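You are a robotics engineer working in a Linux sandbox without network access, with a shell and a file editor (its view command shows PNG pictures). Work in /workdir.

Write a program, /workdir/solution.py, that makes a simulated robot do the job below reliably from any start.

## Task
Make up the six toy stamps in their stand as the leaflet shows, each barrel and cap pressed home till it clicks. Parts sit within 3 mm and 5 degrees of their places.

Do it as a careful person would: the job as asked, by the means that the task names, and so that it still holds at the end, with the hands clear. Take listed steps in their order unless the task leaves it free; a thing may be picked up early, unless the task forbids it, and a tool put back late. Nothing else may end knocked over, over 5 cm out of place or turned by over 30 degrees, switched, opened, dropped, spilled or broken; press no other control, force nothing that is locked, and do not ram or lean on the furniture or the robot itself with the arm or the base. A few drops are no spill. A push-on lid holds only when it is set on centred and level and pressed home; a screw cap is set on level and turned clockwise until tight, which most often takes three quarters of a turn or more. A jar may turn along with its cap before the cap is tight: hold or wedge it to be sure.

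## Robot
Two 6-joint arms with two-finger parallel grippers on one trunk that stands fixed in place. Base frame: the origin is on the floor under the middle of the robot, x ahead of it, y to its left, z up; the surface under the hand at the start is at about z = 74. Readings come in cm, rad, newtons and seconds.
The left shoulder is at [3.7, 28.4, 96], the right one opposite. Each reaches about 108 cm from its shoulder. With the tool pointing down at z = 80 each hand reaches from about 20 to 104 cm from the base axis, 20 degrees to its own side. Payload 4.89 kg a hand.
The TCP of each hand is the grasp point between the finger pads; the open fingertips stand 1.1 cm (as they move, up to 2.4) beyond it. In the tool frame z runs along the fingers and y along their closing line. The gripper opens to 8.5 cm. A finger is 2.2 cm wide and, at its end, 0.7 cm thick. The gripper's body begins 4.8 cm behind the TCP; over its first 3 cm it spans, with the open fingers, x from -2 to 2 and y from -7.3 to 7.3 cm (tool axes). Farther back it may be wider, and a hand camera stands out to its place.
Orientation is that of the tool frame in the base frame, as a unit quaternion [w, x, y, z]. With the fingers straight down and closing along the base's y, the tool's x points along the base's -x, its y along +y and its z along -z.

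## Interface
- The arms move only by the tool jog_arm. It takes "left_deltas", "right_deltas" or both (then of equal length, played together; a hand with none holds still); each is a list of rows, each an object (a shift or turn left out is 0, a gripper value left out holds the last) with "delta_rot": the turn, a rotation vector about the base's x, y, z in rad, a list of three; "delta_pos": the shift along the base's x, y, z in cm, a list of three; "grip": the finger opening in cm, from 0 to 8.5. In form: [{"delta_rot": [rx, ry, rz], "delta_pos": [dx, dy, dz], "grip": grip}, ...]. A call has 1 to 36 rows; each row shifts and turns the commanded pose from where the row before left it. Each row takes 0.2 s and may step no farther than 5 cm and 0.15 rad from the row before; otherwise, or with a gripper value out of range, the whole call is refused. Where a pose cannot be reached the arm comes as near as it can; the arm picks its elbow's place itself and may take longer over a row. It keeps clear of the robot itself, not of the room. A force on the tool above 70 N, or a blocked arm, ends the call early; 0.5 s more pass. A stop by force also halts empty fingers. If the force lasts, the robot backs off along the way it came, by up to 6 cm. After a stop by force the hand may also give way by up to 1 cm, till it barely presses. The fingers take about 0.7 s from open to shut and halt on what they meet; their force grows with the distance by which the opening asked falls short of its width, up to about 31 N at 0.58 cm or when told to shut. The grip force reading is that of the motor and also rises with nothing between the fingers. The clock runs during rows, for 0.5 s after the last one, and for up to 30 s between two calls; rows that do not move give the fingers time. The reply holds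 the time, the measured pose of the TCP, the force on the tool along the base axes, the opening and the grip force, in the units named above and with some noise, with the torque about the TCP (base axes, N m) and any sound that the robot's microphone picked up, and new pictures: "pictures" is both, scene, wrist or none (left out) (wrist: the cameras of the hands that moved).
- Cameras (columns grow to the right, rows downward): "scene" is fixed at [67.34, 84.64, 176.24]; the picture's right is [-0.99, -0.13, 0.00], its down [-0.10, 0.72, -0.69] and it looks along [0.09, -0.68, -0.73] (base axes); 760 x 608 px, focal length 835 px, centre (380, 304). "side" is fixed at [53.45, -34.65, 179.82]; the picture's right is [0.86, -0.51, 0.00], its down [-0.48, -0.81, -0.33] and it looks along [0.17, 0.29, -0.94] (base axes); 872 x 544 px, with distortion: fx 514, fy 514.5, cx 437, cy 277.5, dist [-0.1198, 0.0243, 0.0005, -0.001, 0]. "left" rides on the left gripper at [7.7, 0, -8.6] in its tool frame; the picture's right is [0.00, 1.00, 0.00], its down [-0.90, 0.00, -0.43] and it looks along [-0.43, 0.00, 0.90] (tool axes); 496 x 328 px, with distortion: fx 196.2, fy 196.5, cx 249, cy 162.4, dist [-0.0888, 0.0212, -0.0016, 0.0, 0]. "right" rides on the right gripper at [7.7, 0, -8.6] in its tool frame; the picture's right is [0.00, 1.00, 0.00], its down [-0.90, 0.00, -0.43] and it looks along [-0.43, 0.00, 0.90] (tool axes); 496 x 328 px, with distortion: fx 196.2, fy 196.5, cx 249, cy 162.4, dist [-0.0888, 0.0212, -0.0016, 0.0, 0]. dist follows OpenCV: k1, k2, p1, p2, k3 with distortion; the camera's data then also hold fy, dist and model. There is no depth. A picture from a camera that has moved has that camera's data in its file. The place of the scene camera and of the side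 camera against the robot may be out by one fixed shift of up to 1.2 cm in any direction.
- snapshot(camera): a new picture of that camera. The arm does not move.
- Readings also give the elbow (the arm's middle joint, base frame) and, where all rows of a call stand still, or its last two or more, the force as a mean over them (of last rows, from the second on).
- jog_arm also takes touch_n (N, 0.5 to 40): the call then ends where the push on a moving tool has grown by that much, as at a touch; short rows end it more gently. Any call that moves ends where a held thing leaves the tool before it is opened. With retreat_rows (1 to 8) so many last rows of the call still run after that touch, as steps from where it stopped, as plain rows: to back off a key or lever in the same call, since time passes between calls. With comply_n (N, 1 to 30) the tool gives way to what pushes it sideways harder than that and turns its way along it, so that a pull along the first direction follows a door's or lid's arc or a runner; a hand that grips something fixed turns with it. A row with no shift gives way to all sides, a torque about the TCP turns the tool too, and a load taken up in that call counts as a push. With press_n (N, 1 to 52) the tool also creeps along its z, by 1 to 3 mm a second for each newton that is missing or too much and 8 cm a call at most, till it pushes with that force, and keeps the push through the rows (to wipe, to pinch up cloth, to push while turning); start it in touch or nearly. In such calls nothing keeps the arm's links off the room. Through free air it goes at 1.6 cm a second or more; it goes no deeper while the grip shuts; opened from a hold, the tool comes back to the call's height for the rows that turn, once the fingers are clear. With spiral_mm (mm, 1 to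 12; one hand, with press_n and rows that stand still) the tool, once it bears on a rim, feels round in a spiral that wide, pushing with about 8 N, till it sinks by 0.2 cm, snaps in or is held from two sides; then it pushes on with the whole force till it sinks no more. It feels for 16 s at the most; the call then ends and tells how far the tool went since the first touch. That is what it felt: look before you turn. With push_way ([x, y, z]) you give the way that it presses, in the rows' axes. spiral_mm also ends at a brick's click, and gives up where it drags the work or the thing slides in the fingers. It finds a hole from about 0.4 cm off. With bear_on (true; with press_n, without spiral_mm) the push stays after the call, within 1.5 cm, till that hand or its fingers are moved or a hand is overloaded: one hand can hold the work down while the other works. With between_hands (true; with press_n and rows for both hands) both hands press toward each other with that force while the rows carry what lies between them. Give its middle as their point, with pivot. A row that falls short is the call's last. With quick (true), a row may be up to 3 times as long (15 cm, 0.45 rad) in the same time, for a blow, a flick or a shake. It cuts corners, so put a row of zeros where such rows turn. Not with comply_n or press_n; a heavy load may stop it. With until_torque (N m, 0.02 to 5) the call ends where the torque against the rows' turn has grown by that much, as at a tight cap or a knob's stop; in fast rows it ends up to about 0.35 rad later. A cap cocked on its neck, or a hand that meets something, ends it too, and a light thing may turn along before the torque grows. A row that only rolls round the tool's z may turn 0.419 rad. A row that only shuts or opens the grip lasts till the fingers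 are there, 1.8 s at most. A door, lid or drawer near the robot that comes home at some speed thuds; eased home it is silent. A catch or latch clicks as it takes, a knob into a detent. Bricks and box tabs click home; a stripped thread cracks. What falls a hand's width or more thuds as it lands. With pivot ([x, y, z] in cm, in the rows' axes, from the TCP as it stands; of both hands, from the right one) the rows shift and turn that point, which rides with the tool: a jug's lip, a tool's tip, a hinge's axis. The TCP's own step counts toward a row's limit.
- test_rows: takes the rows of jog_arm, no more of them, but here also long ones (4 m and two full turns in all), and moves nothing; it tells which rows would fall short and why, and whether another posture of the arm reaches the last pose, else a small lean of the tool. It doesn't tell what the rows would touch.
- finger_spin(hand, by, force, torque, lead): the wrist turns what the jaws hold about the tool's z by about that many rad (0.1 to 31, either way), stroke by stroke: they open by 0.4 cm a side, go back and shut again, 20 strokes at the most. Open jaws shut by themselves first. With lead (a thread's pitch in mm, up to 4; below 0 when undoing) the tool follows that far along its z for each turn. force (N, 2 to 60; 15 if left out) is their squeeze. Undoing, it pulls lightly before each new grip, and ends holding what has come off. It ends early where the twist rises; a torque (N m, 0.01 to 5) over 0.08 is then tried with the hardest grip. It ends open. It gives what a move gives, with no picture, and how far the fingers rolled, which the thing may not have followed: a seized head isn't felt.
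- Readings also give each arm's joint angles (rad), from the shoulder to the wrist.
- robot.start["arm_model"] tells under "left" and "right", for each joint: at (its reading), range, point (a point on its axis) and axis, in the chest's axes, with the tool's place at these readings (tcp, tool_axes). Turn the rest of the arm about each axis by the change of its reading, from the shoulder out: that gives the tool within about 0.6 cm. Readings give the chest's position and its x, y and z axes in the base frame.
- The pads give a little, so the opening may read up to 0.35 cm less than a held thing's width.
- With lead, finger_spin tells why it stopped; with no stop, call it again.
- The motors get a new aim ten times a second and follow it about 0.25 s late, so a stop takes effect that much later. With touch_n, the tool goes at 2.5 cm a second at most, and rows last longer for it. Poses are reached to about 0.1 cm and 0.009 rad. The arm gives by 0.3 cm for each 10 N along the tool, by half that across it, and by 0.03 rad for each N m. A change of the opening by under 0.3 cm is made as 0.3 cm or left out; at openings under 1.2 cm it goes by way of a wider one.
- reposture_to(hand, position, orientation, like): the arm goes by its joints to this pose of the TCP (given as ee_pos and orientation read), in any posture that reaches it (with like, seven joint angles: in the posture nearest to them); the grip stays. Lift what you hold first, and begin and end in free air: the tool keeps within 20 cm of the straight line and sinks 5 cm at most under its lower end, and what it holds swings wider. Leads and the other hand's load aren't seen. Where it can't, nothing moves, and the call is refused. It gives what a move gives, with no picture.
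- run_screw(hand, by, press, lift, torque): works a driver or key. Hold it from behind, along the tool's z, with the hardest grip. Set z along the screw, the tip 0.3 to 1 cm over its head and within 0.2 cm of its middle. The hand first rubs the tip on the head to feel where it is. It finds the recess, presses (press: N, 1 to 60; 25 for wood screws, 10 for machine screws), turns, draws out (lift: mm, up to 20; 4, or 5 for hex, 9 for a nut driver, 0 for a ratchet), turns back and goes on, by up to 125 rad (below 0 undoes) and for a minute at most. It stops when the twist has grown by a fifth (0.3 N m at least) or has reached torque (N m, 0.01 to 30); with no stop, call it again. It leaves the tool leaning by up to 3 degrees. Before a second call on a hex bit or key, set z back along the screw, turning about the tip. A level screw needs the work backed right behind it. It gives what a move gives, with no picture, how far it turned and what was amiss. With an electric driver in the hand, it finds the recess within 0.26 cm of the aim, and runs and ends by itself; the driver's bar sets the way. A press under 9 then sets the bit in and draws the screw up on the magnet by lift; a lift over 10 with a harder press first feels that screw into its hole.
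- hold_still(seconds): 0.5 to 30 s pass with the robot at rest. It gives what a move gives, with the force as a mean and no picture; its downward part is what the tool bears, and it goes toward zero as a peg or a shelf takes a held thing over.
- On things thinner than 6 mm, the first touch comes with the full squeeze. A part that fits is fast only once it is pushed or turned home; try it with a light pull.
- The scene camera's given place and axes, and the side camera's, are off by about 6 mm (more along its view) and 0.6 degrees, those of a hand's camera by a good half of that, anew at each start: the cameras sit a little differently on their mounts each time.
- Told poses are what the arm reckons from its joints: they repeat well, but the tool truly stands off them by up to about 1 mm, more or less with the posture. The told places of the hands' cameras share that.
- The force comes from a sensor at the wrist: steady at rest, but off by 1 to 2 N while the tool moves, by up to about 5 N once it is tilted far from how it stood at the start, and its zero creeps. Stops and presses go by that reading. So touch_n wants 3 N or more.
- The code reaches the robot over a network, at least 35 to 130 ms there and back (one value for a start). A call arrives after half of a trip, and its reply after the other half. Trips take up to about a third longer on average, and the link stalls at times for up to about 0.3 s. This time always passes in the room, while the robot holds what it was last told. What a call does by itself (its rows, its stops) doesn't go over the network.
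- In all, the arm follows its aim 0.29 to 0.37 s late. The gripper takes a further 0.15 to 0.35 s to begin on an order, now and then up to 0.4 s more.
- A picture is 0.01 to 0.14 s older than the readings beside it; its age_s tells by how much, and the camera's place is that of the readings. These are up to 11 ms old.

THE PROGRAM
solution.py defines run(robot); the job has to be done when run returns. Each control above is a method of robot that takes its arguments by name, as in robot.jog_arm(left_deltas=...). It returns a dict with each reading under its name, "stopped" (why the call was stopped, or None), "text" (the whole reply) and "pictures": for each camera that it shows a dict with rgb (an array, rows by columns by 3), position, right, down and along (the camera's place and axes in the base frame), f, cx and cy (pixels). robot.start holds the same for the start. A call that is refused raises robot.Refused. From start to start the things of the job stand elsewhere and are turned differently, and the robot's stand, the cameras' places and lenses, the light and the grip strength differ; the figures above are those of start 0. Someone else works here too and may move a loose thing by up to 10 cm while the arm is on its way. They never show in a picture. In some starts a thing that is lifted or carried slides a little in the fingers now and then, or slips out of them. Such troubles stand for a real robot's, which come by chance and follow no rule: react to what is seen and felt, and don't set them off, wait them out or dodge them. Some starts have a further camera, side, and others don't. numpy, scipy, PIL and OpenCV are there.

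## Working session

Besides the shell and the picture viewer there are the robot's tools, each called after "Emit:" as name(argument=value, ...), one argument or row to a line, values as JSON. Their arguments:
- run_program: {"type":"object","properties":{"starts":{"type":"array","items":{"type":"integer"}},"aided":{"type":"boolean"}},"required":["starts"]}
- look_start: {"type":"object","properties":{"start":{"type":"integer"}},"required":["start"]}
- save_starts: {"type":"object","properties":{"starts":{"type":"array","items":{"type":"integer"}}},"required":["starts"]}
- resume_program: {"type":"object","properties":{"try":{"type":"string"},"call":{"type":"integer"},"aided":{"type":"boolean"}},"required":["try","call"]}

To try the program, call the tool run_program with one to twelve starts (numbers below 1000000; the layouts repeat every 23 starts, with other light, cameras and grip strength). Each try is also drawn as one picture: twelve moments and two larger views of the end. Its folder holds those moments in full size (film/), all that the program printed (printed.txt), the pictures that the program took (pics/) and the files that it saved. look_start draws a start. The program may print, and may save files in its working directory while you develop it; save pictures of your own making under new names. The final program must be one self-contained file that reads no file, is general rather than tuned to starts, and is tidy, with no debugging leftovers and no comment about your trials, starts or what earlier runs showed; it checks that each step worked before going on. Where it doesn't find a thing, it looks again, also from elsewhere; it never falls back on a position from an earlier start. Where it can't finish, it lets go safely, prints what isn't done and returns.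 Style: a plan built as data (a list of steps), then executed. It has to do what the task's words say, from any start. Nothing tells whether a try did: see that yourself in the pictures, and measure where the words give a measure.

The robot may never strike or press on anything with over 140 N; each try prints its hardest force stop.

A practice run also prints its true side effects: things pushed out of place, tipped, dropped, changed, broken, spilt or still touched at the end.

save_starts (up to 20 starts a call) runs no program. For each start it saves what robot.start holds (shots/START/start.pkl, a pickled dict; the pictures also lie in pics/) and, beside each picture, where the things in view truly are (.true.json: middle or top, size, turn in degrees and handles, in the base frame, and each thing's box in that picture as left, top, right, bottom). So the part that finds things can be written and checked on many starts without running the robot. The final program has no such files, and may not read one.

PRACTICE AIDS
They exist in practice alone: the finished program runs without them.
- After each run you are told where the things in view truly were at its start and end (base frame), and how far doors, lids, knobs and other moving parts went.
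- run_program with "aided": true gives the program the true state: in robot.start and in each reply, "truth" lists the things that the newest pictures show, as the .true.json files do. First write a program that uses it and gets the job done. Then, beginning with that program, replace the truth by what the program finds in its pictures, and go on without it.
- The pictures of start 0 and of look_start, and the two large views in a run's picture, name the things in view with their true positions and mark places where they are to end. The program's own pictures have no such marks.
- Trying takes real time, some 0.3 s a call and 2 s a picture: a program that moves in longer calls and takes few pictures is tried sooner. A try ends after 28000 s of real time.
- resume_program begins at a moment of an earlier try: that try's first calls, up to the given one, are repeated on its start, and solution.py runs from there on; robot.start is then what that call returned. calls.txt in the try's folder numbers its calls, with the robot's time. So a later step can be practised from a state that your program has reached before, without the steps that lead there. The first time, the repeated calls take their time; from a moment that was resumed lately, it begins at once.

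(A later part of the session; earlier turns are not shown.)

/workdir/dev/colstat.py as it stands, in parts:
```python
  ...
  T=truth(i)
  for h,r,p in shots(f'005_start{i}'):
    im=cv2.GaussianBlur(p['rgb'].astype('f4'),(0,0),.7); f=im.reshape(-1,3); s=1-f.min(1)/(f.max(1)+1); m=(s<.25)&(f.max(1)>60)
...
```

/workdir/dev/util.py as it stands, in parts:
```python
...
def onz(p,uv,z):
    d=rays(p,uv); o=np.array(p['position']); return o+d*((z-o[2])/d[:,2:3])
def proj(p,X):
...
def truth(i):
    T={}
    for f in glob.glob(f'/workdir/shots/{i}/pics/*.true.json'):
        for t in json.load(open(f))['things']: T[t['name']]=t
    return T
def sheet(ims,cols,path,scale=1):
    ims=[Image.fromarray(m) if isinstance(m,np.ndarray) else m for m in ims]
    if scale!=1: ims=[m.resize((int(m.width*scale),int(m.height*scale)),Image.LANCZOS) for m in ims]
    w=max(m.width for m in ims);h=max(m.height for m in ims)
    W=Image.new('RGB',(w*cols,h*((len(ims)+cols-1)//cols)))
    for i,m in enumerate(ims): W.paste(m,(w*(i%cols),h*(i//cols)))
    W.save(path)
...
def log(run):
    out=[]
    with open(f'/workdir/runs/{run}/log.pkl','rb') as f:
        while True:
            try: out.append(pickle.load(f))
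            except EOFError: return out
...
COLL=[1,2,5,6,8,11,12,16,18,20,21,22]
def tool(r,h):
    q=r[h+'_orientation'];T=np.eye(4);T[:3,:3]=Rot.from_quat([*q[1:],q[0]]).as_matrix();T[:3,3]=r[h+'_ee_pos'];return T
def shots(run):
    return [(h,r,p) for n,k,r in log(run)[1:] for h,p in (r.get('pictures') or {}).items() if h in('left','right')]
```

View /workdir/v/a.png

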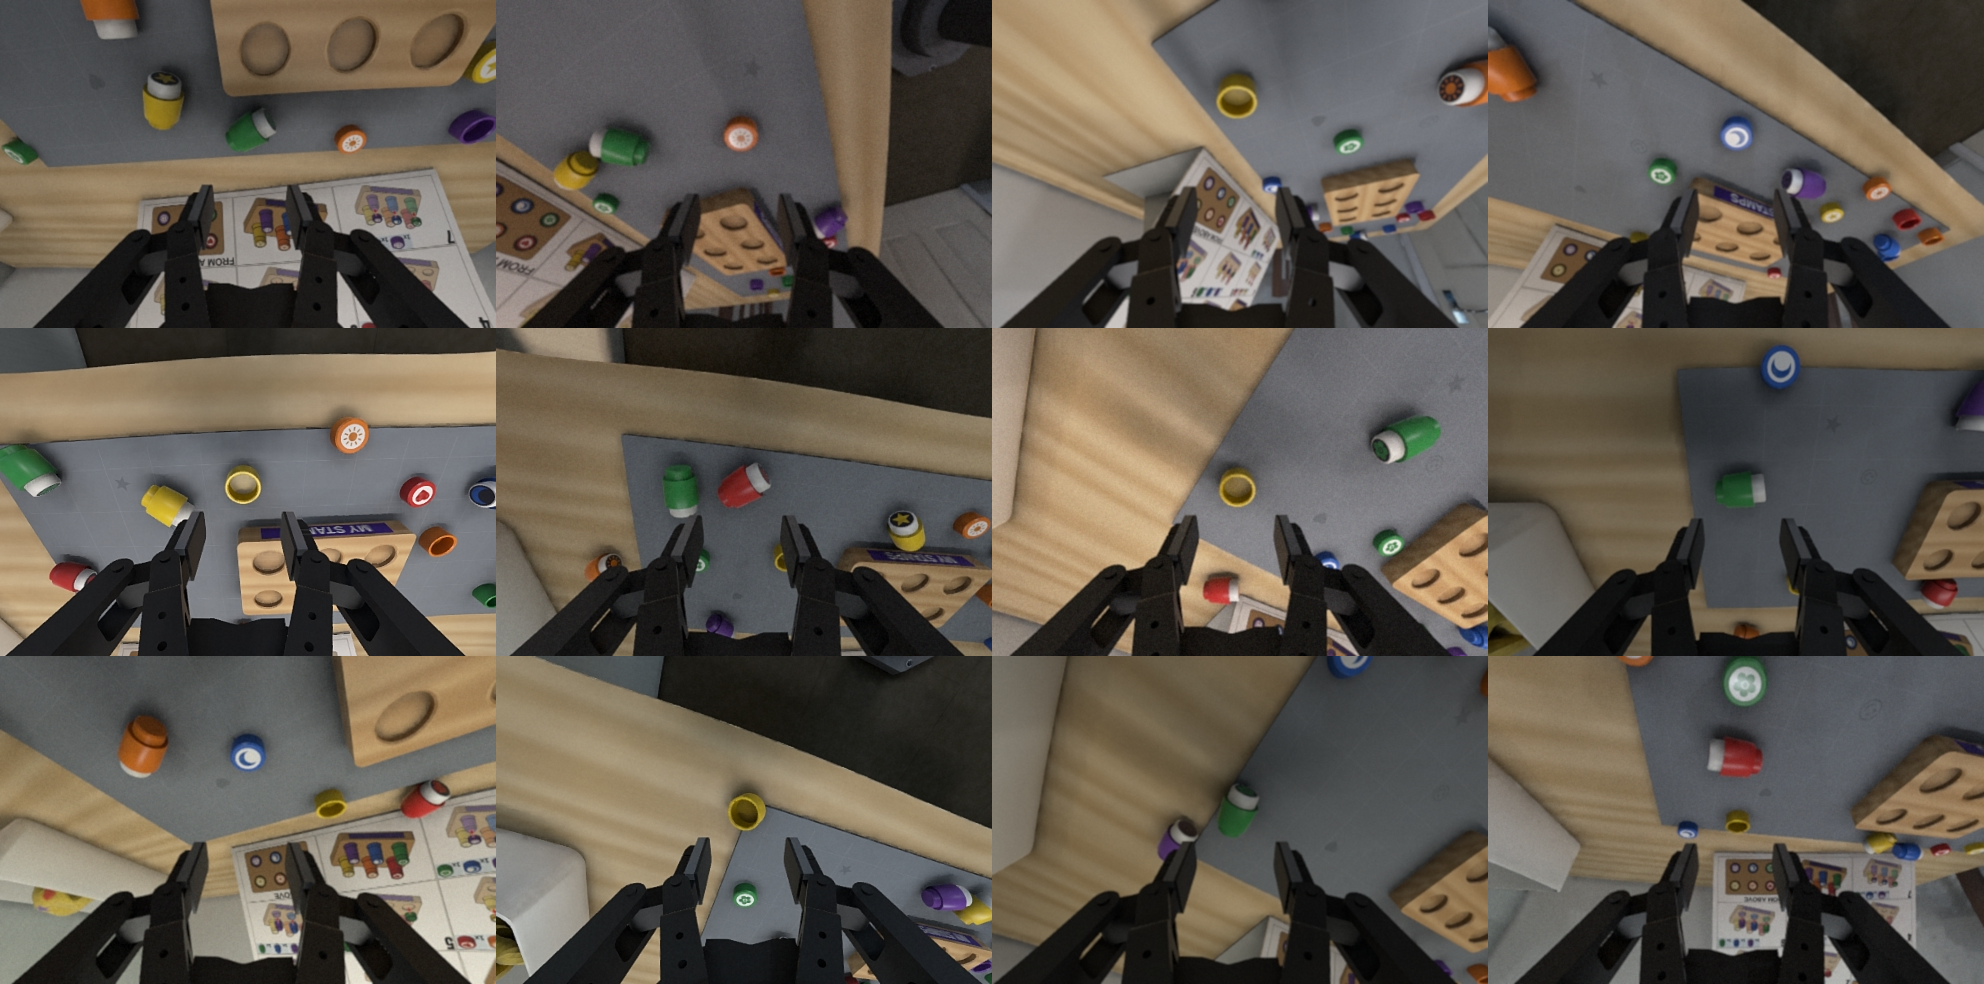

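```bash
mkdir -p /workdir/src; cd /workdir; cat > src/a_base.py <<'E'
"""Make up six toy stamps in their stand, in the order of the leaflet.

Lengths are in cm, angles in degrees unless a name says otherwise, and poses are 4 x 4 matrices.
"""
from dataclasses import dataclass

import cv2
import numpy as np
from scipy.spatial.transform import Rotation

# ----------------------------------------------------------------------------- the job

BACK_ROW, FRONT_ROW = ("red", "orange", "yellow"), ("green", "blue", "purple")
PLAN = [(kind, colour) for row in (BACK_ROW, FRONT_ROW) for kind in ("cup", "barrel", "cap") for colour in row]

TABLE_Z, MAT_Z, STAND_Z, HOLE_Z = 74.0, 74.6, 77.3, 76.7
MAT_HALF = np.array([15.5, 35.0])
STAND_HALF = np.array([6.25, 9.5])
HOLE_PITCH, HOLE_RADIUS = 6.2, 1.85
HOLES = {colour: np.array([x * HOLE_PITCH / 2, (1 - i) * HOLE_PITCH])
         for x, row in ((1, BACK_ROW), (-1, FRONT_ROW)) for i, colour in enumerate(row)}
HUES = {"red": 1, "orange": 23, "yellow": 46, "green": 129, "blue": 221, "purple": 268}
WOOD_HUE = 32


class Trouble(Exception):
    """A step did not work; the message says what was seen or felt."""


# ----------------------------------------------------------------------------- geometry

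X, Y, Z = np.eye(3)


def norm(v):
    return np.linalg.norm(v, axis=-1)


def unit(v):
    return v / np.maximum(norm(v), 1e-9)[..., None]


def dot(a, b):
    return np.sum(a * b, axis=-1)


def angle(a, b):
    return np.degrees(np.arccos(np.clip(dot(unit(a), unit(b)), -1, 1)))


def ramp(value, low, high):
    return np.clip((value - low) / (high - low), 0, 1)


def frame(x, y, z, origin):
    """Poses from their axes and origins, which may be stacked."""
    top = np.stack(np.broadcast_arrays(x, y, z, origin), axis=-1)
    return np.concatenate([top, np.broadcast_to([0, 0, 0, 1.0], top.shape[:-2] + (1, 4))], axis=-2)


def shift(vector):
    return frame(X, Y, Z, np.asarray(vector, float))


def turn(axis, degrees):
    r = Rotation.from_rotvec(np.multiply.outer(np.radians(degrees), axis)).as_matrix()
    return frame(r[..., 0], r[..., 1], r[..., 2], np.zeros(3))


def nudge(pose, change):
    """The pose shifted by change[:3] and turned about its own origin by the rotation vector change[3:]."""
    moved = pose.copy()
    moved[:3, :3] = cv2.Rodrigues(np.radians(change[3:]))[0] @ pose[:3, :3]
    moved[:3, 3] += change[:3]
    return moved


def swing(pose, axis):
    """The pose turned about its origin, by the shortest way, till its z lies along the axis."""
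    return nudge(pose, np.r_[0, 0, 0, unit(np.cross(pose[:3, 2], axis)) * angle(pose[:3, 2], axis)])


def inv(pose):
    return np.linalg.inv(pose)


def carry(pose, points):
    return points @ np.swapaxes(pose[..., :3, :3], -1, -2) + pose[..., None, :3, 3]


def heading(vector):
    return np.degrees(np.arctan2(vector[..., 1], vector[..., 0]))


def wrap(degrees, period=360):
    return (degrees + period / 2) % period - period / 2


def box_distance(points, half):
    """Signed distance from a box about the origin."""
    excess = np.abs(points) - half
    return norm(np.maximum(excess, 0)) + np.minimum(excess.max(-1), 0)


def circle(count):
    a = (np.arange(count) + 0.5) * 2 * np.pi / count
    return np.stack([np.cos(a), np.sin(a), 0 * a], axis=1)


E
cat > src/b_view.py <<'E'
# ----------------------------------------------------------------------------- pictures

class View:
    """One picture of a hand's camera, balanced so that the mat is a grey of brightness 1."""

    def __init__(self, picture, tool, mount_error):
        self.told = frame(picture["right"], picture["down"], picture["along"], picture["position"])
        self.tool = tool
        self.pose = self.told @ mount_error
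        self.lens = np.array([[picture["f"], 0, picture["cx"]],
                              [0, picture.get("fy", picture["f"]), picture["cy"]], [0, 0, 1]])
        self.dist = np.array(picture.get("dist", np.zeros(5)), float)
        rgb = cv2.GaussianBlur(picture["rgb"].astype(np.float32), (0, 0), 0.6)
        self.rgb = rgb / self.grey(rgb)
        red, green, blue = cv2.split(self.rgb)
        self.tones = cv2.merge([red - green, (red + green) / 2 - blue, 0.3 * green])
        self.hue, self.sat, self.value = cv2.split(cv2.cvtColor(self.rgb, cv2.COLOR_RGB2HSV))
        self.maps = {}

    @staticmethod
    def grey(rgb):
        """The commonest colour among the greyish pixels, which is the mat's."""
        pixels = cv2.blur(rgb, (3, 3))[::3, ::3].reshape(-1, 3) + 1
        greyish = pixels[(pixels.min(1) > 0.72 * pixels.max(1)) & (pixels.max(1) > 0.28 * np.percentile(pixels, 97))]
        logs = np.log(greyish if len(greyish) else pixels)
        centre = np.median(logs, axis=0)
        for _ in range(6):
            off = logs - centre
            weight = np.exp(-(off.mean(1) / 0.3) ** 2 - off.var(1) / 0.04 ** 2) + 1e-9
            centre = weight @ logs / weight.sum()
        return np.exp(centre).astype(np.float32)

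    def likeness(self, name):
        """How much each pixel looks like the named paint, like wood or like white, from 0 to 1."""
        if name not in self.maps:
            if name == "white":
                found = ramp(self.rgb.min(2), 1.0, 1.35) * ramp(self.sat, 0.3, 0.15)
            elif name == "wood":
                found = ramp(np.abs(self.hue - WOOD_HUE), 14, 8) * ramp(self.sat, 0.15, 0.3) * ramp(self.sat, 0.7, 0.55)
            else:
                off = np.abs(wrap(self.hue - HUES[name]))
                found = ramp(self.sat * self.value, 0.08, 0.2) * ramp(self.sat, 0.15, 0.3)
                if name in ("orange", "yellow"):
                    apart = (self.hue - WOOD_HUE) * np.sign(HUES[name] - WOOD_HUE)
                    found *= ramp(off, 14, 9) * ramp(apart / 8 + (self.sat - 0.45) / 0.25, 0.6, 1.1)
                else:
                    found *= ramp(off, 13, 8) if name == "red" else ramp(off, 26, 16)
            self.maps[name] = found.astype(np.float32)
        return self.maps[name]

    def pixels(self, points):
        """Pixels of points given in the camera's frame; those far outside the picture are pushed off it."""
        x, y = np.moveaxis(points[..., :2] / np.maximum(points[..., 2:], 1e-3), -1, 0)
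        r = np.minimum(x * x + y * y, 4)
        k1, k2, p1, p2, k3 = self.dist
        gain = 1 + r * (k1 + r * (k2 + r * k3))
        cross = np.clip(x * y, -4, 4)
        u = x * gain + 2 * p1 * cross + p2 * (r + 2 * np.minimum(x * x, 4))
        v = y * gain + 2 * p2 * cross + p1 * (r + 2 * np.minimum(y * y, 4))
        return np.clip(np.stack([u, v], axis=-1), -9, 9) * self.lens.diagonal()[:2] + self.lens[:2, 2]

    def project(self, points):
        return self.pixels((points - self.pose[:3, 3]) @ self.pose[:3, :3])

    def rays(self, pixels):
        """Directions, in the camera's frame, through the pixels."""
        flat = cv2.undistortPointsIter(np.reshape(pixels, (-1, 1, 2)).astype(float), self.lens, self.dist,
                                       None, None, (cv2.TERM_CRITERIA_COUNT, 15, 0))[:, 0]
        return unit(np.c_[flat, np.ones(len(flat))])

    def on_level(self, pixels, z):
        rays = self.rays(pixels) @ self.pose[:3, :3].T
        return self.pose[:3, 3] + rays * (z - self.pose[2, 3]) / np.minimum(rays[:, 2:], -1e-3)

    @staticmethod
    def read(image, pixels):
        """Values of the image at a grid of pixels, and zero outside it."""
        pixels = np.asarray(pixels, np.float32)
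        return cv2.remap(image, pixels[..., 0], pixels[..., 1], cv2.INTER_LINEAR)

    def open_to(self, pixels):
        """Which pixels lie in the picture and clear of the wide open fingers and their linkage."""
        u, v = np.moveaxis(pixels, -1, 0)
        rows, columns = self.value.shape
        aside, below = np.abs(u - self.lens[0, 2]) / self.lens[0, 0], (v - self.lens[1, 2]) / self.lens[1, 1]
        fingers = (aside > 0.3) & (below > 0.08 + 0.6 * np.maximum(aside - 0.55, 0)) | (below > 0.52)
        return (u > 3) & (u < columns - 4) & (v > 3) & (v < rows - 4) & ~fingers


def find_edges(view, pixels, normals, gates, reach):
    """Search each normal for the edge where the gate's likeness falls; gives offsets and weights."""
    steps = np.arange(-reach - 2, reach + 2.1, 0.5)
    line = pixels[:, None] + normals[:, None] * steps[:, None]
    tones = view.read(view.tones, line)
    likeness = np.zeros(line.shape[:2])
    for name in set(gates):
        likeness[gates == name] = view.read(view.likeness(name), line[gates == name])
    slope = norm(tones[:, 5:-3] - tones[:, 3:-5])
    fall = np.clip(likeness[:, :-8] - likeness[:, 8:], 0, 1)
    offsets = steps[4:-4]
    peak = (slope[:, 1:-1] >= slope[:, :-2]) & (slope[:, 1:-1] >= slope[:, 2:])
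    merit = (slope * fall * np.exp(-0.5 * (offsets / reach) ** 2))[:, 1:-1] * peak
    rows, best = np.arange(len(pixels)), merit.argmax(1) + 1
    before, top, after = (slope[rows, best + i] for i in (-1, 0, 1))
    between = np.clip((after - before) / np.maximum(4 * top - 2 * before - 2 * after, 1e-6), -1, 1)
    weights = ramp(fall[rows, best], 0.15, 0.6) * ramp(top, 0.02, 0.12) * (merit.max(1) > 0)
    return offsets[best] + 0.5 * between, weights


def align(views, edges_of, placing, spread, reaches):
    """Fit parameters so that a model's edges lie on the pictures' edges.

    placing(x, view) gives the model's pose in that camera's frame, edges_of(view, that pose) its edge points,
    their normals in the picture and their gates. Each parameter is drawn to zero as its spread says.
    Gives the parameters and the share of the edge points that found their edge.
    """
    x, share = np.zeros(len(spread)), 0.0
    for reach in reaches:
        slopes, errors, weights = [], [], []
        for view in views:
            pose = placing(x, view)
            points, normals, gates = edges_of(view, pose)
            if len(points):
                pixels = view.pixels(carry(pose, points))
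                offsets, found = find_edges(view, pixels, normals, gates, reach)
                slopes.append(np.stack([dot(view.pixels(carry(placing(x + d, view), points)) - pixels, normals)
                                        for d in 0.01 * np.eye(len(x))], axis=1) / 0.01)
                errors.append(offsets)
                weights.append(found)
        if not errors:
            return x, 0.0
        slopes, errors, weights = np.concatenate(slopes), np.concatenate(errors), np.concatenate(weights)
        step, prior = np.zeros(len(x)), np.diag(1 / np.square(spread))
        for scale in np.array([1, 0.5, 0.25, 0.2]) * reach:
            trust = weights / (1 + ((errors - slopes @ step) / scale) ** 2) ** 2
            step = np.linalg.solve(slopes.T * trust @ slopes + prior, slopes.T * trust @ errors - prior @ x)
        x = x + step
        share = np.mean((np.abs(errors - slopes @ step) < 0.9) & (weights > 0.2))
    return x, share


def edge_normals(view, pose, points, tangents):
    """Pixels of model points and the picture's normals to their tangents."""
    pixels = view.pixels(carry(pose, points))
    along = unit(view.pixels(carry(pose, points + 0.01 * tangents)) - pixels)
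    return pixels, along[:, ::-1] * [1, -1]


E
cat > dev/t_cal.py <<'E'
import sys; sys.path.insert(0,'dev')
from util import *
exec(open('src/a_base.py').read()+open('src/b_view.py').read())
def grid(x0,x1,y0,y1,s):
    return np.stack(np.meshgrid(np.arange(x0,x1,s),np.arange(y0,y1,s),indexing='ij'),-1)
def coarse(views):
    g=grid(55,110,-45,40,.25); P=np.dstack([g,np.full(g.shape[:2],STAND_Z)]); tot=0;cnt=0
    for v in views:
        px=v.project(P); ok=v.open_to(px); tot=tot+ok*(2*v.read(v.likeness('wood'),px)-1); cnt=cnt+ok
    m=(tot/np.maximum(cnt,1)).astype('f4'); k=grid(-11,11.1,-14,14.1,.25); d=box_distance(k,STAND_HALF)
    ker=(d<0)/np.sum(d<0)-((d>1)&(d<4))/np.sum((d>1)&(d<4))
    sc=cv2.filter2D(m,-1,ker.astype('f4'),borderType=cv2.BORDER_CONSTANT); i=np.unravel_index(sc.argmax(),sc.shape)
    return g[i],sc.max()
def stand_edges(view,pose,half=None,only=None):
    half=STAND_HALF if half is None else half
    P=[];T=[];O=[]
    for o,h,l in ((X,half[0],half[1]),(-X,half[0],half[1]),(Y,half[1],half[0]),(-Y,half[1],half[0])):
        t=np.cross(Z,o)
        if (inv(pose)[:3,3]@o)>h-.3: continue
        for s in np.arange(-l+1.3,l-1.2,.3): P.append(o*h+t*s);T.append(t);O.append(o)
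    P,T,O=map(np.array,(P,T,O))
    px,n=edge_normals(view,pose,P,T); n*=np.sign(dot(n,view.pixels(carry(pose,P+.01*O))-px))[:,None]
    ok=view.open_to(px)
    return P[ok],n[ok],np.array(['wood']*ok.sum())
if __name__=='__main__':
  out={}
  for i in COLL:
    S=shots(f'005_start{i}')
    for h in ('left','right'):
        V=[View(p,tool(r,h),np.eye(4)) for hh,r,p in S if hh==h]
        c,sc=coarse(V[1:3]); S0=shift([*c,STAND_Z]); o=''
        for mode in ('cam','tool'):
            if mode=='tool':
                M=inv(V[3].tool)@V[3].told
                for v in V: v.told=v.tool@M
            def placing(x,v): return inv(v.told@nudge(np.eye(4),x[:6]))@nudge(S0,[*x[6:8],0,0,0,x[8]])@np.diag([1+x[9]/100,1+x[10]/100,1,1])
            x,sh=align(V[2:7],stand_edges,placing,[.5,.5,.5,1,1,1,2,2,5,1e-3 if len(sys.argv)>1 else 3,1e-3 if len(sys.argv)>1 else 3],[10,8,5,3,2,2])
            rs=[]
            for v in V[2:7]:
                T=placing(x,v);P,n,g=stand_edges(v,T);e,w=find_edges(v,v.pixels(carry(T,P)),n,g,2); rs.append(np.sqrt(np.median(e[w>.3]**2)))
            if mode=='cam': o+=f'{np.round(x[:6],2)} {np.round(c+x[6:8],2)} {x[8]:.2f} {np.round(STAND_HALF*(1+x[9:]/100),3)} '; out[i,h]=(x[:6],c+x[6:8])
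            o+=f'{mode} {np.mean(rs):.2f} '
        print(i,h[0],f'{sc:.2f}',o)
  pickle.dump(out,open('dev/cal.pkl','wb'))
E
time python3 dev/t_cal.py
```

```text
1 l 1.82 [-0.16  0.4   0.38 -0.1   0.22  0.08] [84.76  0.22] 0.14 [6.258 9.564] cam 0.13 tool 0.12 
1 r 1.77 [-0.13  0.03 -0.54 -0.39  0.21 -0.22] [84.51  0.18] 0.28 [6.141 9.406] cam 0.12 tool 0.10 
2 l 1.93 [-0.54  0.08  0.14 -0.31  0.4   0.17] [79.69 -4.92] -0.02 [6.241 9.54 ] cam 0.11 tool 0.12 
2 r 1.94 [ 0.38 -0.34  0.24 -0.04  0.32 -0.01] [79.63 -4.85] -0.08 [6.25  9.547] cam 0.15 tool 0.11 
5 l 1.92 [ 0.45  0.23  0.15 -0.2  -0.15  0.  ] [79.65 -4.8 ] -0.26 [6.194 9.476] cam 0.11 tool 0.08 
5 r 1.96 [ 0.25  0.22  0.27  0.18  0.28 -0.36] [79.85 -4.93] 0.13 [6.285 9.594] cam 0.12 tool 0.18 
6 l 1.89 [-0.28  0.22  0.33  0.03  0.    0.06] [79.59 -9.85] -0.28 [6.2   9.494] cam 0.06 tool 0.07 
6 r 1.94 [ 0.15 -0.17 -0.13 -0.11 -0.06  0.39] [79.56 -9.9 ] -0.47 [6.191 9.473] cam 0.12 tool 0.10 
8 l 1.92 [ 0.13  0.23  0.21 -0.06  0.36 -0.1 ] [79.64  0.17] 0.15 [6.208 9.499] cam 0.09 tool 0.09 
8 r 1.86 [ 0.35  0.19 -0.09 -0.26  0.39 -0.15] [79.75  0.23] -0.00 [6.197 9.498] cam 0.11 tool 0.09 Traceback (most recent call last):
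  File "/workdir/dev/t_cal.py", line 40, in <module>
    T=placing(x,v);P,n,g=stand_edges(v,T);e,w=find_edges(v,v.pixels(carry(T,P)),n,g,2); rs.append(np.sqrt(np.median(e[w>.3]**2)))
                                              ~~~~~~~~~~^^^^^^^^^^^^^^^^^^^^^^^^^^^^^^
  File "<string>", line 203, in find_edges
  File "<string>", line 188, in read
cv2.error: OpenCV(4.12.0) /io/opencv/modules/imgproc/src/imgwarp.cpp:1703: error: (-215:Assertion failed) !_map1.empty() in function 'remap'


real	0m3.676s
user	0m3.602s
sys	0m0.168s
```

```bash
cd /workdir; sed -i 's/STAND_HALF = np.array(\[6.25, 9.5\])/STAND_HALF = np.array([6.2, 9.5])/' src/a_base.py
python3 - <<'E'
s=open('dev/t_cal.py').read()
s=s.replace("T=placing(x,v);P,n,g=stand_edges(v,T);e,w","T=placing(x,v);P,n,g=stand_edges(v,T)\n                if len(P)<5: continue\n                e,w")
s=s.replace("    P,T,O=map(np.array,(P,T,O))","    P,T,O=[np.reshape(a,(-1,3)) for a in (P,T,O)]")
s=s.replace("{np.round(STAND_HALF*(1+x[9:]/100),3)} ","").replace("            o+=f'{mode} {np.mean(rs):.2f} '","            o+=f'{mode} {np.mean(rs):.2f} '+(f'{np.round(c+x[6:8],2)} {x[8]:.2f}' if mode=='tool' else '')")
open('dev/t_cal.py','w').write(s)
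E
python3 dev/t_cal.py fix
```

```text
1 l 1.82 [-0.15  0.35  0.54 -0.18  0.18  0.19] [84.75  0.21] 0.03 cam 0.14 tool 0.16 [84.78  0.19] -0.04
1 r 1.77 [-0.08  0.06 -0.75 -0.32  0.09 -0.15] [84.52  0.19] 0.17 cam 0.13 tool 0.09 [84.66  0.14] -0.04
2 l 1.93 [-0.51  0.06  0.24 -0.33  0.32  0.25] [79.68 -4.91] -0.13 cam 0.14 tool 0.13 [79.69 -4.91] -0.37
2 r 1.94 [ 0.37 -0.34  0.38 -0.05  0.34  0.05] [79.62 -4.83] -0.13 cam 0.16 tool 0.11 [79.73 -4.79] -0.07
5 l 1.92 [ 0.43  0.23  0.11 -0.22 -0.09  0.  ] [79.65 -4.8 ] -0.24 cam 0.12 tool 0.09 [79.68 -4.8 ] -0.28
5 r 1.96 [ 0.3   0.18  0.52  0.11  0.11 -0.06] [79.84 -4.97] -0.20 cam 0.12 tool 0.16 [79.78 -4.93] -0.25
6 l 1.88 [-0.28  0.22  0.32  0.03 -0.01  0.06] [79.59 -9.85] -0.28 cam 0.08 tool 0.08 [79.65 -9.85] -0.15
6 r 1.93 [ 0.12 -0.2  -0.18 -0.17  0.01  0.25] [79.56 -9.89] -0.30 cam 0.14 tool 0.11 [79.69 -9.85] -0.05
8 l 1.92 [ 0.13  0.23  0.22 -0.06  0.35 -0.1 ] [79.64  0.17] 0.14 cam 0.10 tool 0.09 [79.66  0.16] 0.09
8 r 1.86 [ 0.34  0.19 -0.1  -0.26  0.4  -0.13] [79.75  0.23] -0.02 cam 0.11 tool 0.09 [79.76  0.09] 0.12
11 l 0.85 [0. 0. 0. 0. 0. 0.] [97.25 27.  ] 0.00 cam nan tool nan [97.25 27.  ] 0.00
11 r 1.90 [ 0.19  0.04  0.37 -0.08  0.06 -0.34] [79.78  5.18] 0.28 cam 0.14 tool 0.09 [79.7   5.11] -0.12
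12 l 1.88 [-0.58  0.21 -0.11 -0.33 -0.08  0.12] [79.71 -4.8 ] -0.10 cam 0.16 tool 0.11 [79.72 -4.84] -0.09
12 r 1.95 [ 0.41 -0.04  0.13 -0.39 -0.06  0.4 ] [79.69 -4.9 ] -0.31 cam 0.10 tool 0.10 [79.67 -4.85] 0.08
16 l 1.91 [ 0.07  0.4   0.61  0.07  0.17 -0.07] [79.66 -4.87] 0.05 cam 0.09 tool 0.07 [79.66 -4.84] -0.01
16 r 1.95 [-0.27 -0.16  0.11  0.11 -0.05  0.26] [79.72 -4.73] -0.22 cam 0.09 tool 0.09 [79.77 -4.77] 0.08
18 l 1.94 [-0.07 -0.48  0.07 -0.03  0.5  -0.06] [79.68  5.18] 0.10 cam 0.09 tool 0.12 [79.68  5.14] 0.37
18 r 1.90 [ 0.18  0.17  0.24 -0.04 -0.01 -0.44] [79.71  5.23] 0.10 cam 0.11 tool 0.11 [79.7  5.1] -0.08
20 l 1.77 [-0.02  0.1   0.15  0.08 -0.18  0.42] [84.75 -4.76] -0.06 cam 0.09 tool 0.12 [84.77 -4.76] -0.16
20 r 1.93 [-0.14  0.21 -0.37 -0.52  0.05  0.19] [84.72 -4.78] -0.17 cam 0.09 tool 0.09 [84.7  -4.92] 0.00
21 l 1.91 [0.07 0.13 0.17 0.11 0.11 0.12] [79.6  -9.93] 0.04 cam 0.15 tool 0.12 [79.66 -9.93] -0.12
21 r 1.95 [ 0.4   0.1   0.44 -0.24 -0.03 -0.05] [79.65 -9.97] -0.17 cam 0.10 tool 0.11 [79.7  -9.86] -0.18
22 l 1.89 [ 0.09 -0.12  0.59  0.04  0.   -0.14] [79.7 -4.8] 0.00 cam 0.08 tool 0.06 [79.71 -4.84] -0.03
22 r 1.94 [ 0.18 -0.02 -0.22 -0.14 -0.1   0.15] [79.63 -4.85] -0.32 cam 0.12 tool 0.13 [79.71 -4.92] -0.05
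numpy/_core/fromnumeric.py:3860: RuntimeWarning: Mean of empty slice.
  return _methods._mean(a, axis=axis, dtype=dtype,
numpy/_core/_methods.py:144: RuntimeWarning: invalid value encountered in scalar divide
  ret = ret.dtype.type(ret / rcount)
```

```bash
cd /workdir; python3 - <<'E'
import sys; sys.path.insert(0,'dev')
from t_cal import *
S=shots('005_start11'); ims=[]
for k in (0,1,2,3):
    h,r,p=S[k]; v=View(p,tool(r,h),np.eye(4)); print(View.grey(p['rgb'].astype('f4')))
    ims+=[np.clip(v.rgb*100,0,255).astype('u1'),(np.dstack([v.likeness('wood'),v.likeness('yellow')+v.likeness('green'),v.likeness('orange')+v.likeness('blue')]).clip(0,1)*255).astype('u1')]
sheet(ims,4,'v/a.png')
E
```

```text
[ 85.41716  97.76962 107.54829]
[ 83.45896  96.55315 107.50295]
[132.47627  127.64776  105.593605]
[ 81.4192   94.81839 106.35341]
```

View /workdir/v/a.png

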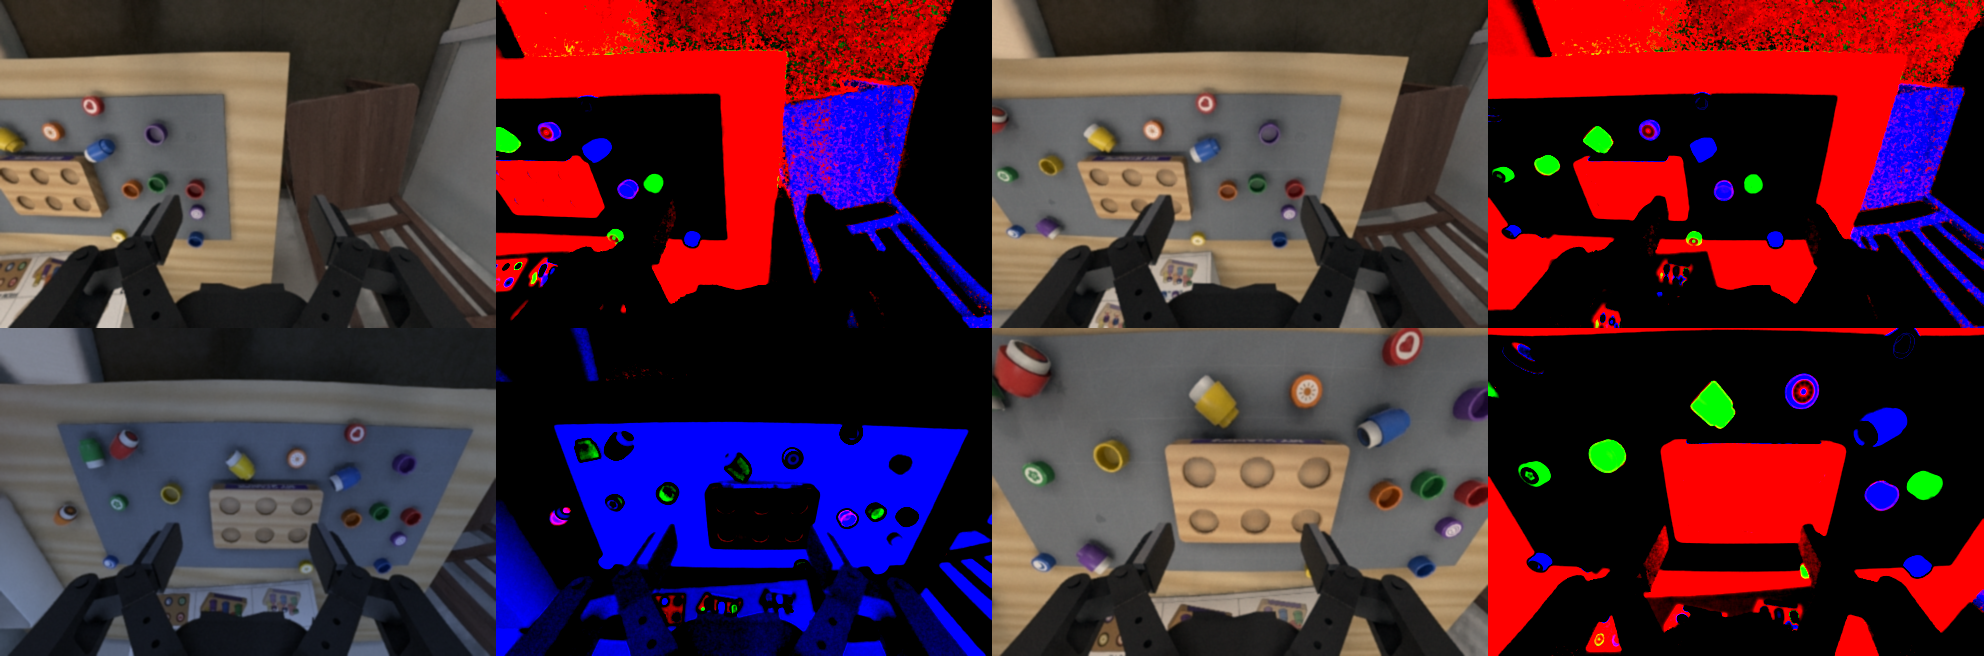

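```bash
cd /workdir; python3 - <<'E'
s=open('src/b_view.py').read()
a=s.index("    def __init__(self, picture"); b=s.index("    def likeness")
s=s[:a]+'''    def __init__(self, picture, tool, mount, mat, last_grey):
        self.tool, self.pose = tool, tool @ mount
        self.lens = np.array([[picture["f"], 0, picture["cx"]],
                              [0, picture.get("fy", picture["f"]), picture["cy"]], [0, 0, 1]])
        self.dist = np.array(picture.get("dist", np.zeros(5)), float)
        self.rgb = cv2.GaussianBlur(picture["rgb"].astype(np.float32), (0, 0), 0.6)
        self.grey = self.mat_grey(mat, last_grey)
        self.rgb /= self.grey
        red, green, blue = cv2.split(self.rgb)
        self.tones = cv2.merge([red - green, (red + green) / 2 - blue, 0.3 * green])
        self.hue, self.sat, self.value = cv2.split(cv2.cvtColor(self.rgb, cv2.COLOR_RGB2HSV))
        self.maps = {}

    def mat_grey(self, mat, last_grey):
        """The commonest colour among the cooler pixels where the mat lies."""
        rows, columns = self.rgb.shape[:2]
        pixels = np.mgrid[0:columns:4, 0:rows:4].reshape(2, -1).T
        spots = carry(inv(mat), self.on_level(pixels, MAT_Z))[:, :2]
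        u, v = pixels[self.open_to(pixels) & (box_distance(spots, MAT_HALF) < 0)].T
        if len(u) < 300:
            return last_grey
        logs = np.log(self.rgb[v, u] + 1)
        coolness = logs[:, 2] - logs[:, 0]
        low, high = np.percentile(coolness, [55, 88])
        centre = np.median(logs[(coolness >= low) & (coolness <= high)], axis=0)
        for _ in range(6):
            off = logs - centre
            weight = np.exp(-(off.mean(1) / 0.3) ** 2 - off.var(1) / 0.05 ** 2) + 1e-9
            centre = weight @ logs / weight.sum()
        return np.exp(centre).astype(np.float32)

'''+s[b:]
s=s.replace("rows, columns = self.value.shape","rows, columns = self.rgb.shape[:2]")
s=s.replace('''            if name == "white":
''','''            if name == "bright":
                found = self.value
            elif name == "white":
''').replace("looks like the named paint, like wood or like white, from 0 to 1","looks like the named paint, or wood, white or bright")
open('src/b_view.py','w').write(s)
E
cat > src/c_shape.py <<'E'
# ----------------------------------------------------------------------------- the shapes of the parts

NOTHING, PAINT, SHADED, WHITE, PRINT = range(5)


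class Shape:
    """A solid of revolution about z. Its profile lists (radius, z, surface up to the next point)."""

    def __init__(self, profile):
        self.r, self.z, self.surface = np.array(profile, float).T
        self.radius, self.half = self.r.max(), self.z.max()

    def cast(self, eye, rays):
        """The surface that each ray from the eye meets first."""
        r0, z0, dr, dz = self.r[:-1], self.z[:-1], np.diff(self.r), np.diff(self.z)
        flat = dz == 0
        slope = dr / np.where(flat, 1, dz)
        across, rise = rays[:, :2], rays[:, 2:]
        at_eye = r0 + slope * (eye[2] - z0)
        a = dot(across, across)[:, None] - (slope * rise) ** 2
        b = (across @ eye[:2])[:, None] - at_eye * slope * rise
        c = eye[:2] @ eye[:2] - at_eye ** 2
        with np.errstate(invalid="ignore", divide="ignore"):
            t = np.where(flat, (z0 - eye[2]) / rise, (-b - np.sign(dz) * np.sqrt(b * b - a * c)) / a)
            radius = np.hypot(eye[0] + t * across[:, :1], eye[1] + t * across[:, 1:])
            part = np.where(flat, (radius - r0) / dr, (eye[2] + t * rise - z0) / dz)
        t = np.where((part >= 0) & (part <= 1) & (t > 0), t, np.inf)
        return np.where(np.isfinite(t.min(1)), self.surface[t.argmin(1)], NOTHING).astype(int)

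    def surfaces_at(self, view, pose, pixels):
        """The surface seen at each pixel, with the solid at this pose in the camera's frame."""
        return self.cast(inv(pose)[:3, 3], view.rays(pixels) @ pose[:3, :3])

    def edges(self, view, pose, colour):
        """Points where one surface is seen to end against another, their normals and their gates."""
        eye, ring = inv(pose)[:3, 3], circle(56)
        points = [ring * r + Z * z for r, z in zip(self.r, self.z) if r > 0]
        tangents = [np.cross(Z, ring)] * len(points)
        for r0, z0, dr, dz in zip(self.r, self.z, np.diff(self.r), np.diff(self.z)):
            cosine = (r0 + dr / dz * (eye[2] - z0)) / norm(eye[:2]) if dz > 0.3 else 1
            for side in (-1, 1) if abs(cosine) < 1 else ():
                out = turn(Z, heading(eye) + side * np.degrees(np.arccos(cosine)))[:3, 0]
                part = np.arange(0.1, dz - 0.05, 0.15)[:, None] / dz
                points.append(out * (r0 + part * dr) + Z * (z0 + part * dz))
                tangents.append(np.tile(out * dr + Z * dz, (len(part), 1)))
        points = np.concatenate(points)
        pixels, normals = edge_normals(view, pose, points, np.concatenate(tangents))
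        behind, ahead = (self.surfaces_at(view, pose, pixels + side * normals) for side in (-0.15, 0.15))
        rank = np.array([0, 4, 3, 2, 1])
        flip = rank[ahead] > rank[behind]
        inner, outer = np.where(flip, ahead, behind), np.where(flip, behind, ahead)
        gates = np.where(inner == WHITE, "white", np.where(outer == SHADED, "bright", colour))
        keep = (inner != outer) & (inner != SHADED) & (inner != PRINT)
        return points[keep], np.where(flip[:, None], -normals, normals)[keep], gates[keep]


def cup(ro=1.7, ri=1.35, h=0.9, c=0.04):
    return Shape([(0, -h, PAINT), (ro - c, -h, PAINT), (ro, -h + c, PAINT), (ro, h - c, PAINT), (ro - c, h, PAINT), (ri, h, SHADED), (ri, -0.65, PRINT), (0, -0.65, 0)])


def cap(ro=1.55, rl=1.13, h=0.7, c=0.08):
    return Shape([(0, 0.3, PRINT), (1.2, 0.3, SHADED), (1.2, -h, PAINT), (ro, -h, PAINT), (ro, h - c, PAINT), (ro - c, h, PAINT), (rl, h, PRINT), (0, h, 0)])


def barrel(rd=1.3, zd=-2.25, z1=-1.15, r1=1.65, z2=1.45, r2=1.48, rs=1.17, zs=2.25, c=0.1, c2=0.1):
    return Shape([(0, zd, PRINT), (1.08, zd, WHITE), (rd - c, zd, WHITE), (rd, zd + c, WHITE), (rd, z1, PAINT), (r1, z1, PAINT), (r2, z2, PAINT), (rs, z2, PAINT), (rs, zs - c2, PAINT), (rs - c2, zs, PAINT), (0, zs, 0)])


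SHAPES = {"cup": cup(), "cap": cap(), "barrel": barrel()}


def fit_part(views, kind, colour, pose, spread, reaches=(5, 3, 2, 2), axes=np.eye(4)):
    """Refine a part's pose; spread says how far it may shift along and turn about the given axes."""
    local = inv(axes) @ pose
    x, share = align(views, lambda view, at: SHAPES[kind].edges(view, at, colour),
                     lambda x, view: inv(view.pose) @ axes @ nudge(local, x), spread, reaches)
    return axes @ nudge(local, x), share


E
cat > dev/t_shape.py <<'E'
import sys; sys.path.insert(0,'dev')
from util import *
exec(open('src/a_base.py').read()+open('src/b_view.py').read()+open('src/c_shape.py').read())
from scipy.optimize import least_squares
MOUNT=frame(Y,unit(np.array([-.903,0,-.43])),unit(np.array([-.43,0,.903])),np.array([7.7,0,-8.6]))
MAT0=shift([80,-3,MAT_Z])
def grid(x0,x1,y0,y1,s):
    return np.stack(np.meshgrid(np.arange(x0,x1,s),np.arange(y0,y1,s),indexing='ij'),-1)
src=open('dev/t_cal.py').read(); exec(src[src.index('def coarse'):src.index("if __name__")])
def calibrated(i):
    S=shots(f'005_start{i}'); out={}
    for h in ('left','right'):
        V=[View(p,tool(r,h),MOUNT,MAT0,np.full(3,100,'f4')) for hh,r,p in S if hh==h]
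        c,sc=coarse(V[1:3]); S0=shift([*c,STAND_Z])
        def placing(x,v): return inv(v.tool@MOUNT@nudge(np.eye(4),x[:6]))@nudge(S0,[*x[6:8],0,0,0,x[8]])
        x,sh=align(V[2:7],stand_edges,placing,[.5,.5,.5,1,1,1,2,2,5],[10,8,5,3,2,2])
        for v in V: v.pose=v.tool@MOUNT@nudge(np.eye(4),x[:6])
        out[h]=V; out[h+'_stand']=nudge(S0,[*x[6:8],0,0,0,x[8]])
    return out
if __name__=='__main__':
  obs={'cup':[],'cap':[],'barrel':[]}; holes=[]; ims=[]; lab={}
  for i in COLL:
    C=calibrated(i); T=truth(i)
    for h in ('left','right'):
      for v in C[h][3:6]:
        for col,xy in HOLES.items():
            P=C[h+'_stand']@shift([*xy,0]); ring=circle(40)
            def ed(view,pose):
                px,n=edge_normals(view,pose,ring*HOLE_RADIUS,np.cross(Z,ring)); n*=-np.sign(dot(n,px-px.mean(0)))[:,None]; return ring*HOLE_RADIUS,n,np.array(['bright']*40)
            if v.open_to(v.project(carry(P,ring*2.2))).all():
                x,sh=align([v],ed,lambda x,view:inv(view.pose)@P@shift([x[0],x[1],0])@np.diag([1+x[2],1+x[2],1,1]),[1,1,1],[3,2,2]); holes.append([*xy,x[0],x[1],HOLE_RADIUS*(1+x[2]),sh])
      for n,t in T.items():
        col,kind=n.split()[0],n.split()[-1]; c=np.array(t['centre'])
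        if t['tilt'] not in (0,94) or c[2]<75.25 or(kind=='barrel' and c[2]<76.15): continue
        V=[v for v in C[h][3:] if norm(v.pose[:3,3]-c)<24 and v.open_to(v.project(c+circle(8)*3)).all() and angle(v.pose[:3,2],c-v.pose[:3,3])<40]
        for v in V:
            if kind=='barrel':
                best=max((fit_part([v],kind,col,shift(c)@turn(Z,a)@turn(Y,94),[.5,.5,1e-3,1e-3,1e-3,40],(6,4,2,2)) for a in range(0,360,45)),key=lambda r:r[1])
            else: best=fit_part([v],kind,col,shift(c),[.5,.5,1e-3,1e-3,1e-3,1e-3])
            if best[1]>.5: obs[kind].append((v,col,best[0],best[1],best[0][:3,3]-c))
            if kind=='cap':
                g=grid(-1.4,1.4,-1.4,1.4,.02); P=shift(best[0][:3,3])@turn(Z,t['yaw']); im=v.read(v.rgb,v.project(carry(P,np.dstack([-g[...,0],-g[...,1],np.full(g.shape[:2],.7)]))))
                lab.setdefault(col,[]).append(im/np.percentile(im,95))
  h=np.array(holes); h=h[h[:,5]>.5]
  for xy in HOLES.values():
      m=(h[:,:2]==xy).all(1); print(xy,m.sum(),np.median(h[m,2:],0).round(3))
  sheet([(np.mean(a,0).clip(0,1)*255).astype('u1') for a in lab.values()],5,'v/a.png',2)
  import inspect
  for kind,f in (('cup',cup),('cap',cap),('barrel',barrel)):
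    O=obs[kind]; print(kind,len(O),'share',np.percentile([o[3] for o in O],[5,50]).round(2),'err',np.mean([o[4] for o in O],0).round(3),np.std([o[4] for o in O],0).round(3))
    names=list(inspect.signature(f).parameters); p=np.array(f.__defaults__); O=O[::max(1,len(O)//70)]
    for it in range(3):
        SHAPES[kind]=sh=f(*p); J=[];E=[];W=[]
        for v,col,P,_,_ in O:
            P,_=fit_part([v],kind,col,P,[.5,.5,1e-3,1e-3,1e-3,40 if kind=='barrel' else 1e-3],(2,2)); at=inv(v.pose)@P
            pts,n,g=sh.edges(v,at,col); px=v.pixels(carry(at,pts)); e,w=find_edges(v,px,n,g,2)
            r=norm(pts[:,:2]); A=np.c_[sh.r,sh.z]; q=np.c_[r,pts[:,2]]; d=np.diff(A,axis=0); s=np.clip(dot(q[:,None]-A[:-1],d)/dot(d,d),0,1); k=norm(A[:-1]+s[...,None]*d-q[:,None]).argmin(1); s=s[np.arange(len(k)),k][:,None]; cols=[]
            for dp in np.eye(len(p))*.01:
                s2=f(*(p+dp)); B=np.c_[s2.r,s2.z]; q2=B[k]*(1-s)+B[k+1]*s; p2=np.c_[pts[:,:2]/r[:,None]*q2[:,:1],q2[:,1]]
                cols.append(dot(v.pixels(carry(at,p2))-px,n)/.01)
            J.append(np.array(cols).T);E.append(e);W.append(w)
        J,E,W=map(np.concatenate,(J,E,W)); W=W/(1+(E/.5)**2)**2; p=p+np.linalg.solve(J.T*W@J+np.eye(len(p))*300,J.T*W@E)
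    print(dict(zip(names,p.round(3).tolist())),'res',np.median(np.abs(E[W>.1])).round(3))
E
time python3 dev/t_shape.py
```

```text
[3.1 6.2] 46 [-0.063 -0.074  1.767  0.675]
[3.1 0. ] 55 [-0.066 -0.009  1.764  0.75 ]
[ 3.1 -6.2] 54 [-0.047  0.033  1.763  0.725]
[-3.1  6.2] 69 [ 0.014 -0.089  1.749  0.8  ]
[-3.1  0. ] 71 [ 0.022 -0.017  1.759  0.825]
[-3.1 -6.2] 72 [0.01  0.059 1.755 0.837]
cup 63 share [0.51 0.57] err [ 0.014 -0.053 -0.   ] [0.088 0.072 0.   ]
{'ro': 1.643, 'ri': 1.327, 'h': 0.865, 'c': -0.0} res 0.263
cap 86 share [0.51 0.56] err [ 0.068 -0.054 -0.   ] [0.076 0.074 0.   ]
{'ro': 1.504, 'rl': 1.084, 'h': 0.677, 'c': 0.054} res 0.318
barrel 76 share [0.55 0.72] err [ 0.018 -0.03  -0.   ] [0.062 0.062 0.   ]
{'rd': 1.307, 'zd': -2.256, 'z1': -1.125, 'r1': 1.647, 'z2': 1.418, 'r2': 1.491, 'rs': 1.131, 'zs': 2.239, 'c': 0.15, 'c2': 0.099} res 0.162
real	0m22.971s
user	0m21.445s
sys	0m1.894s
```

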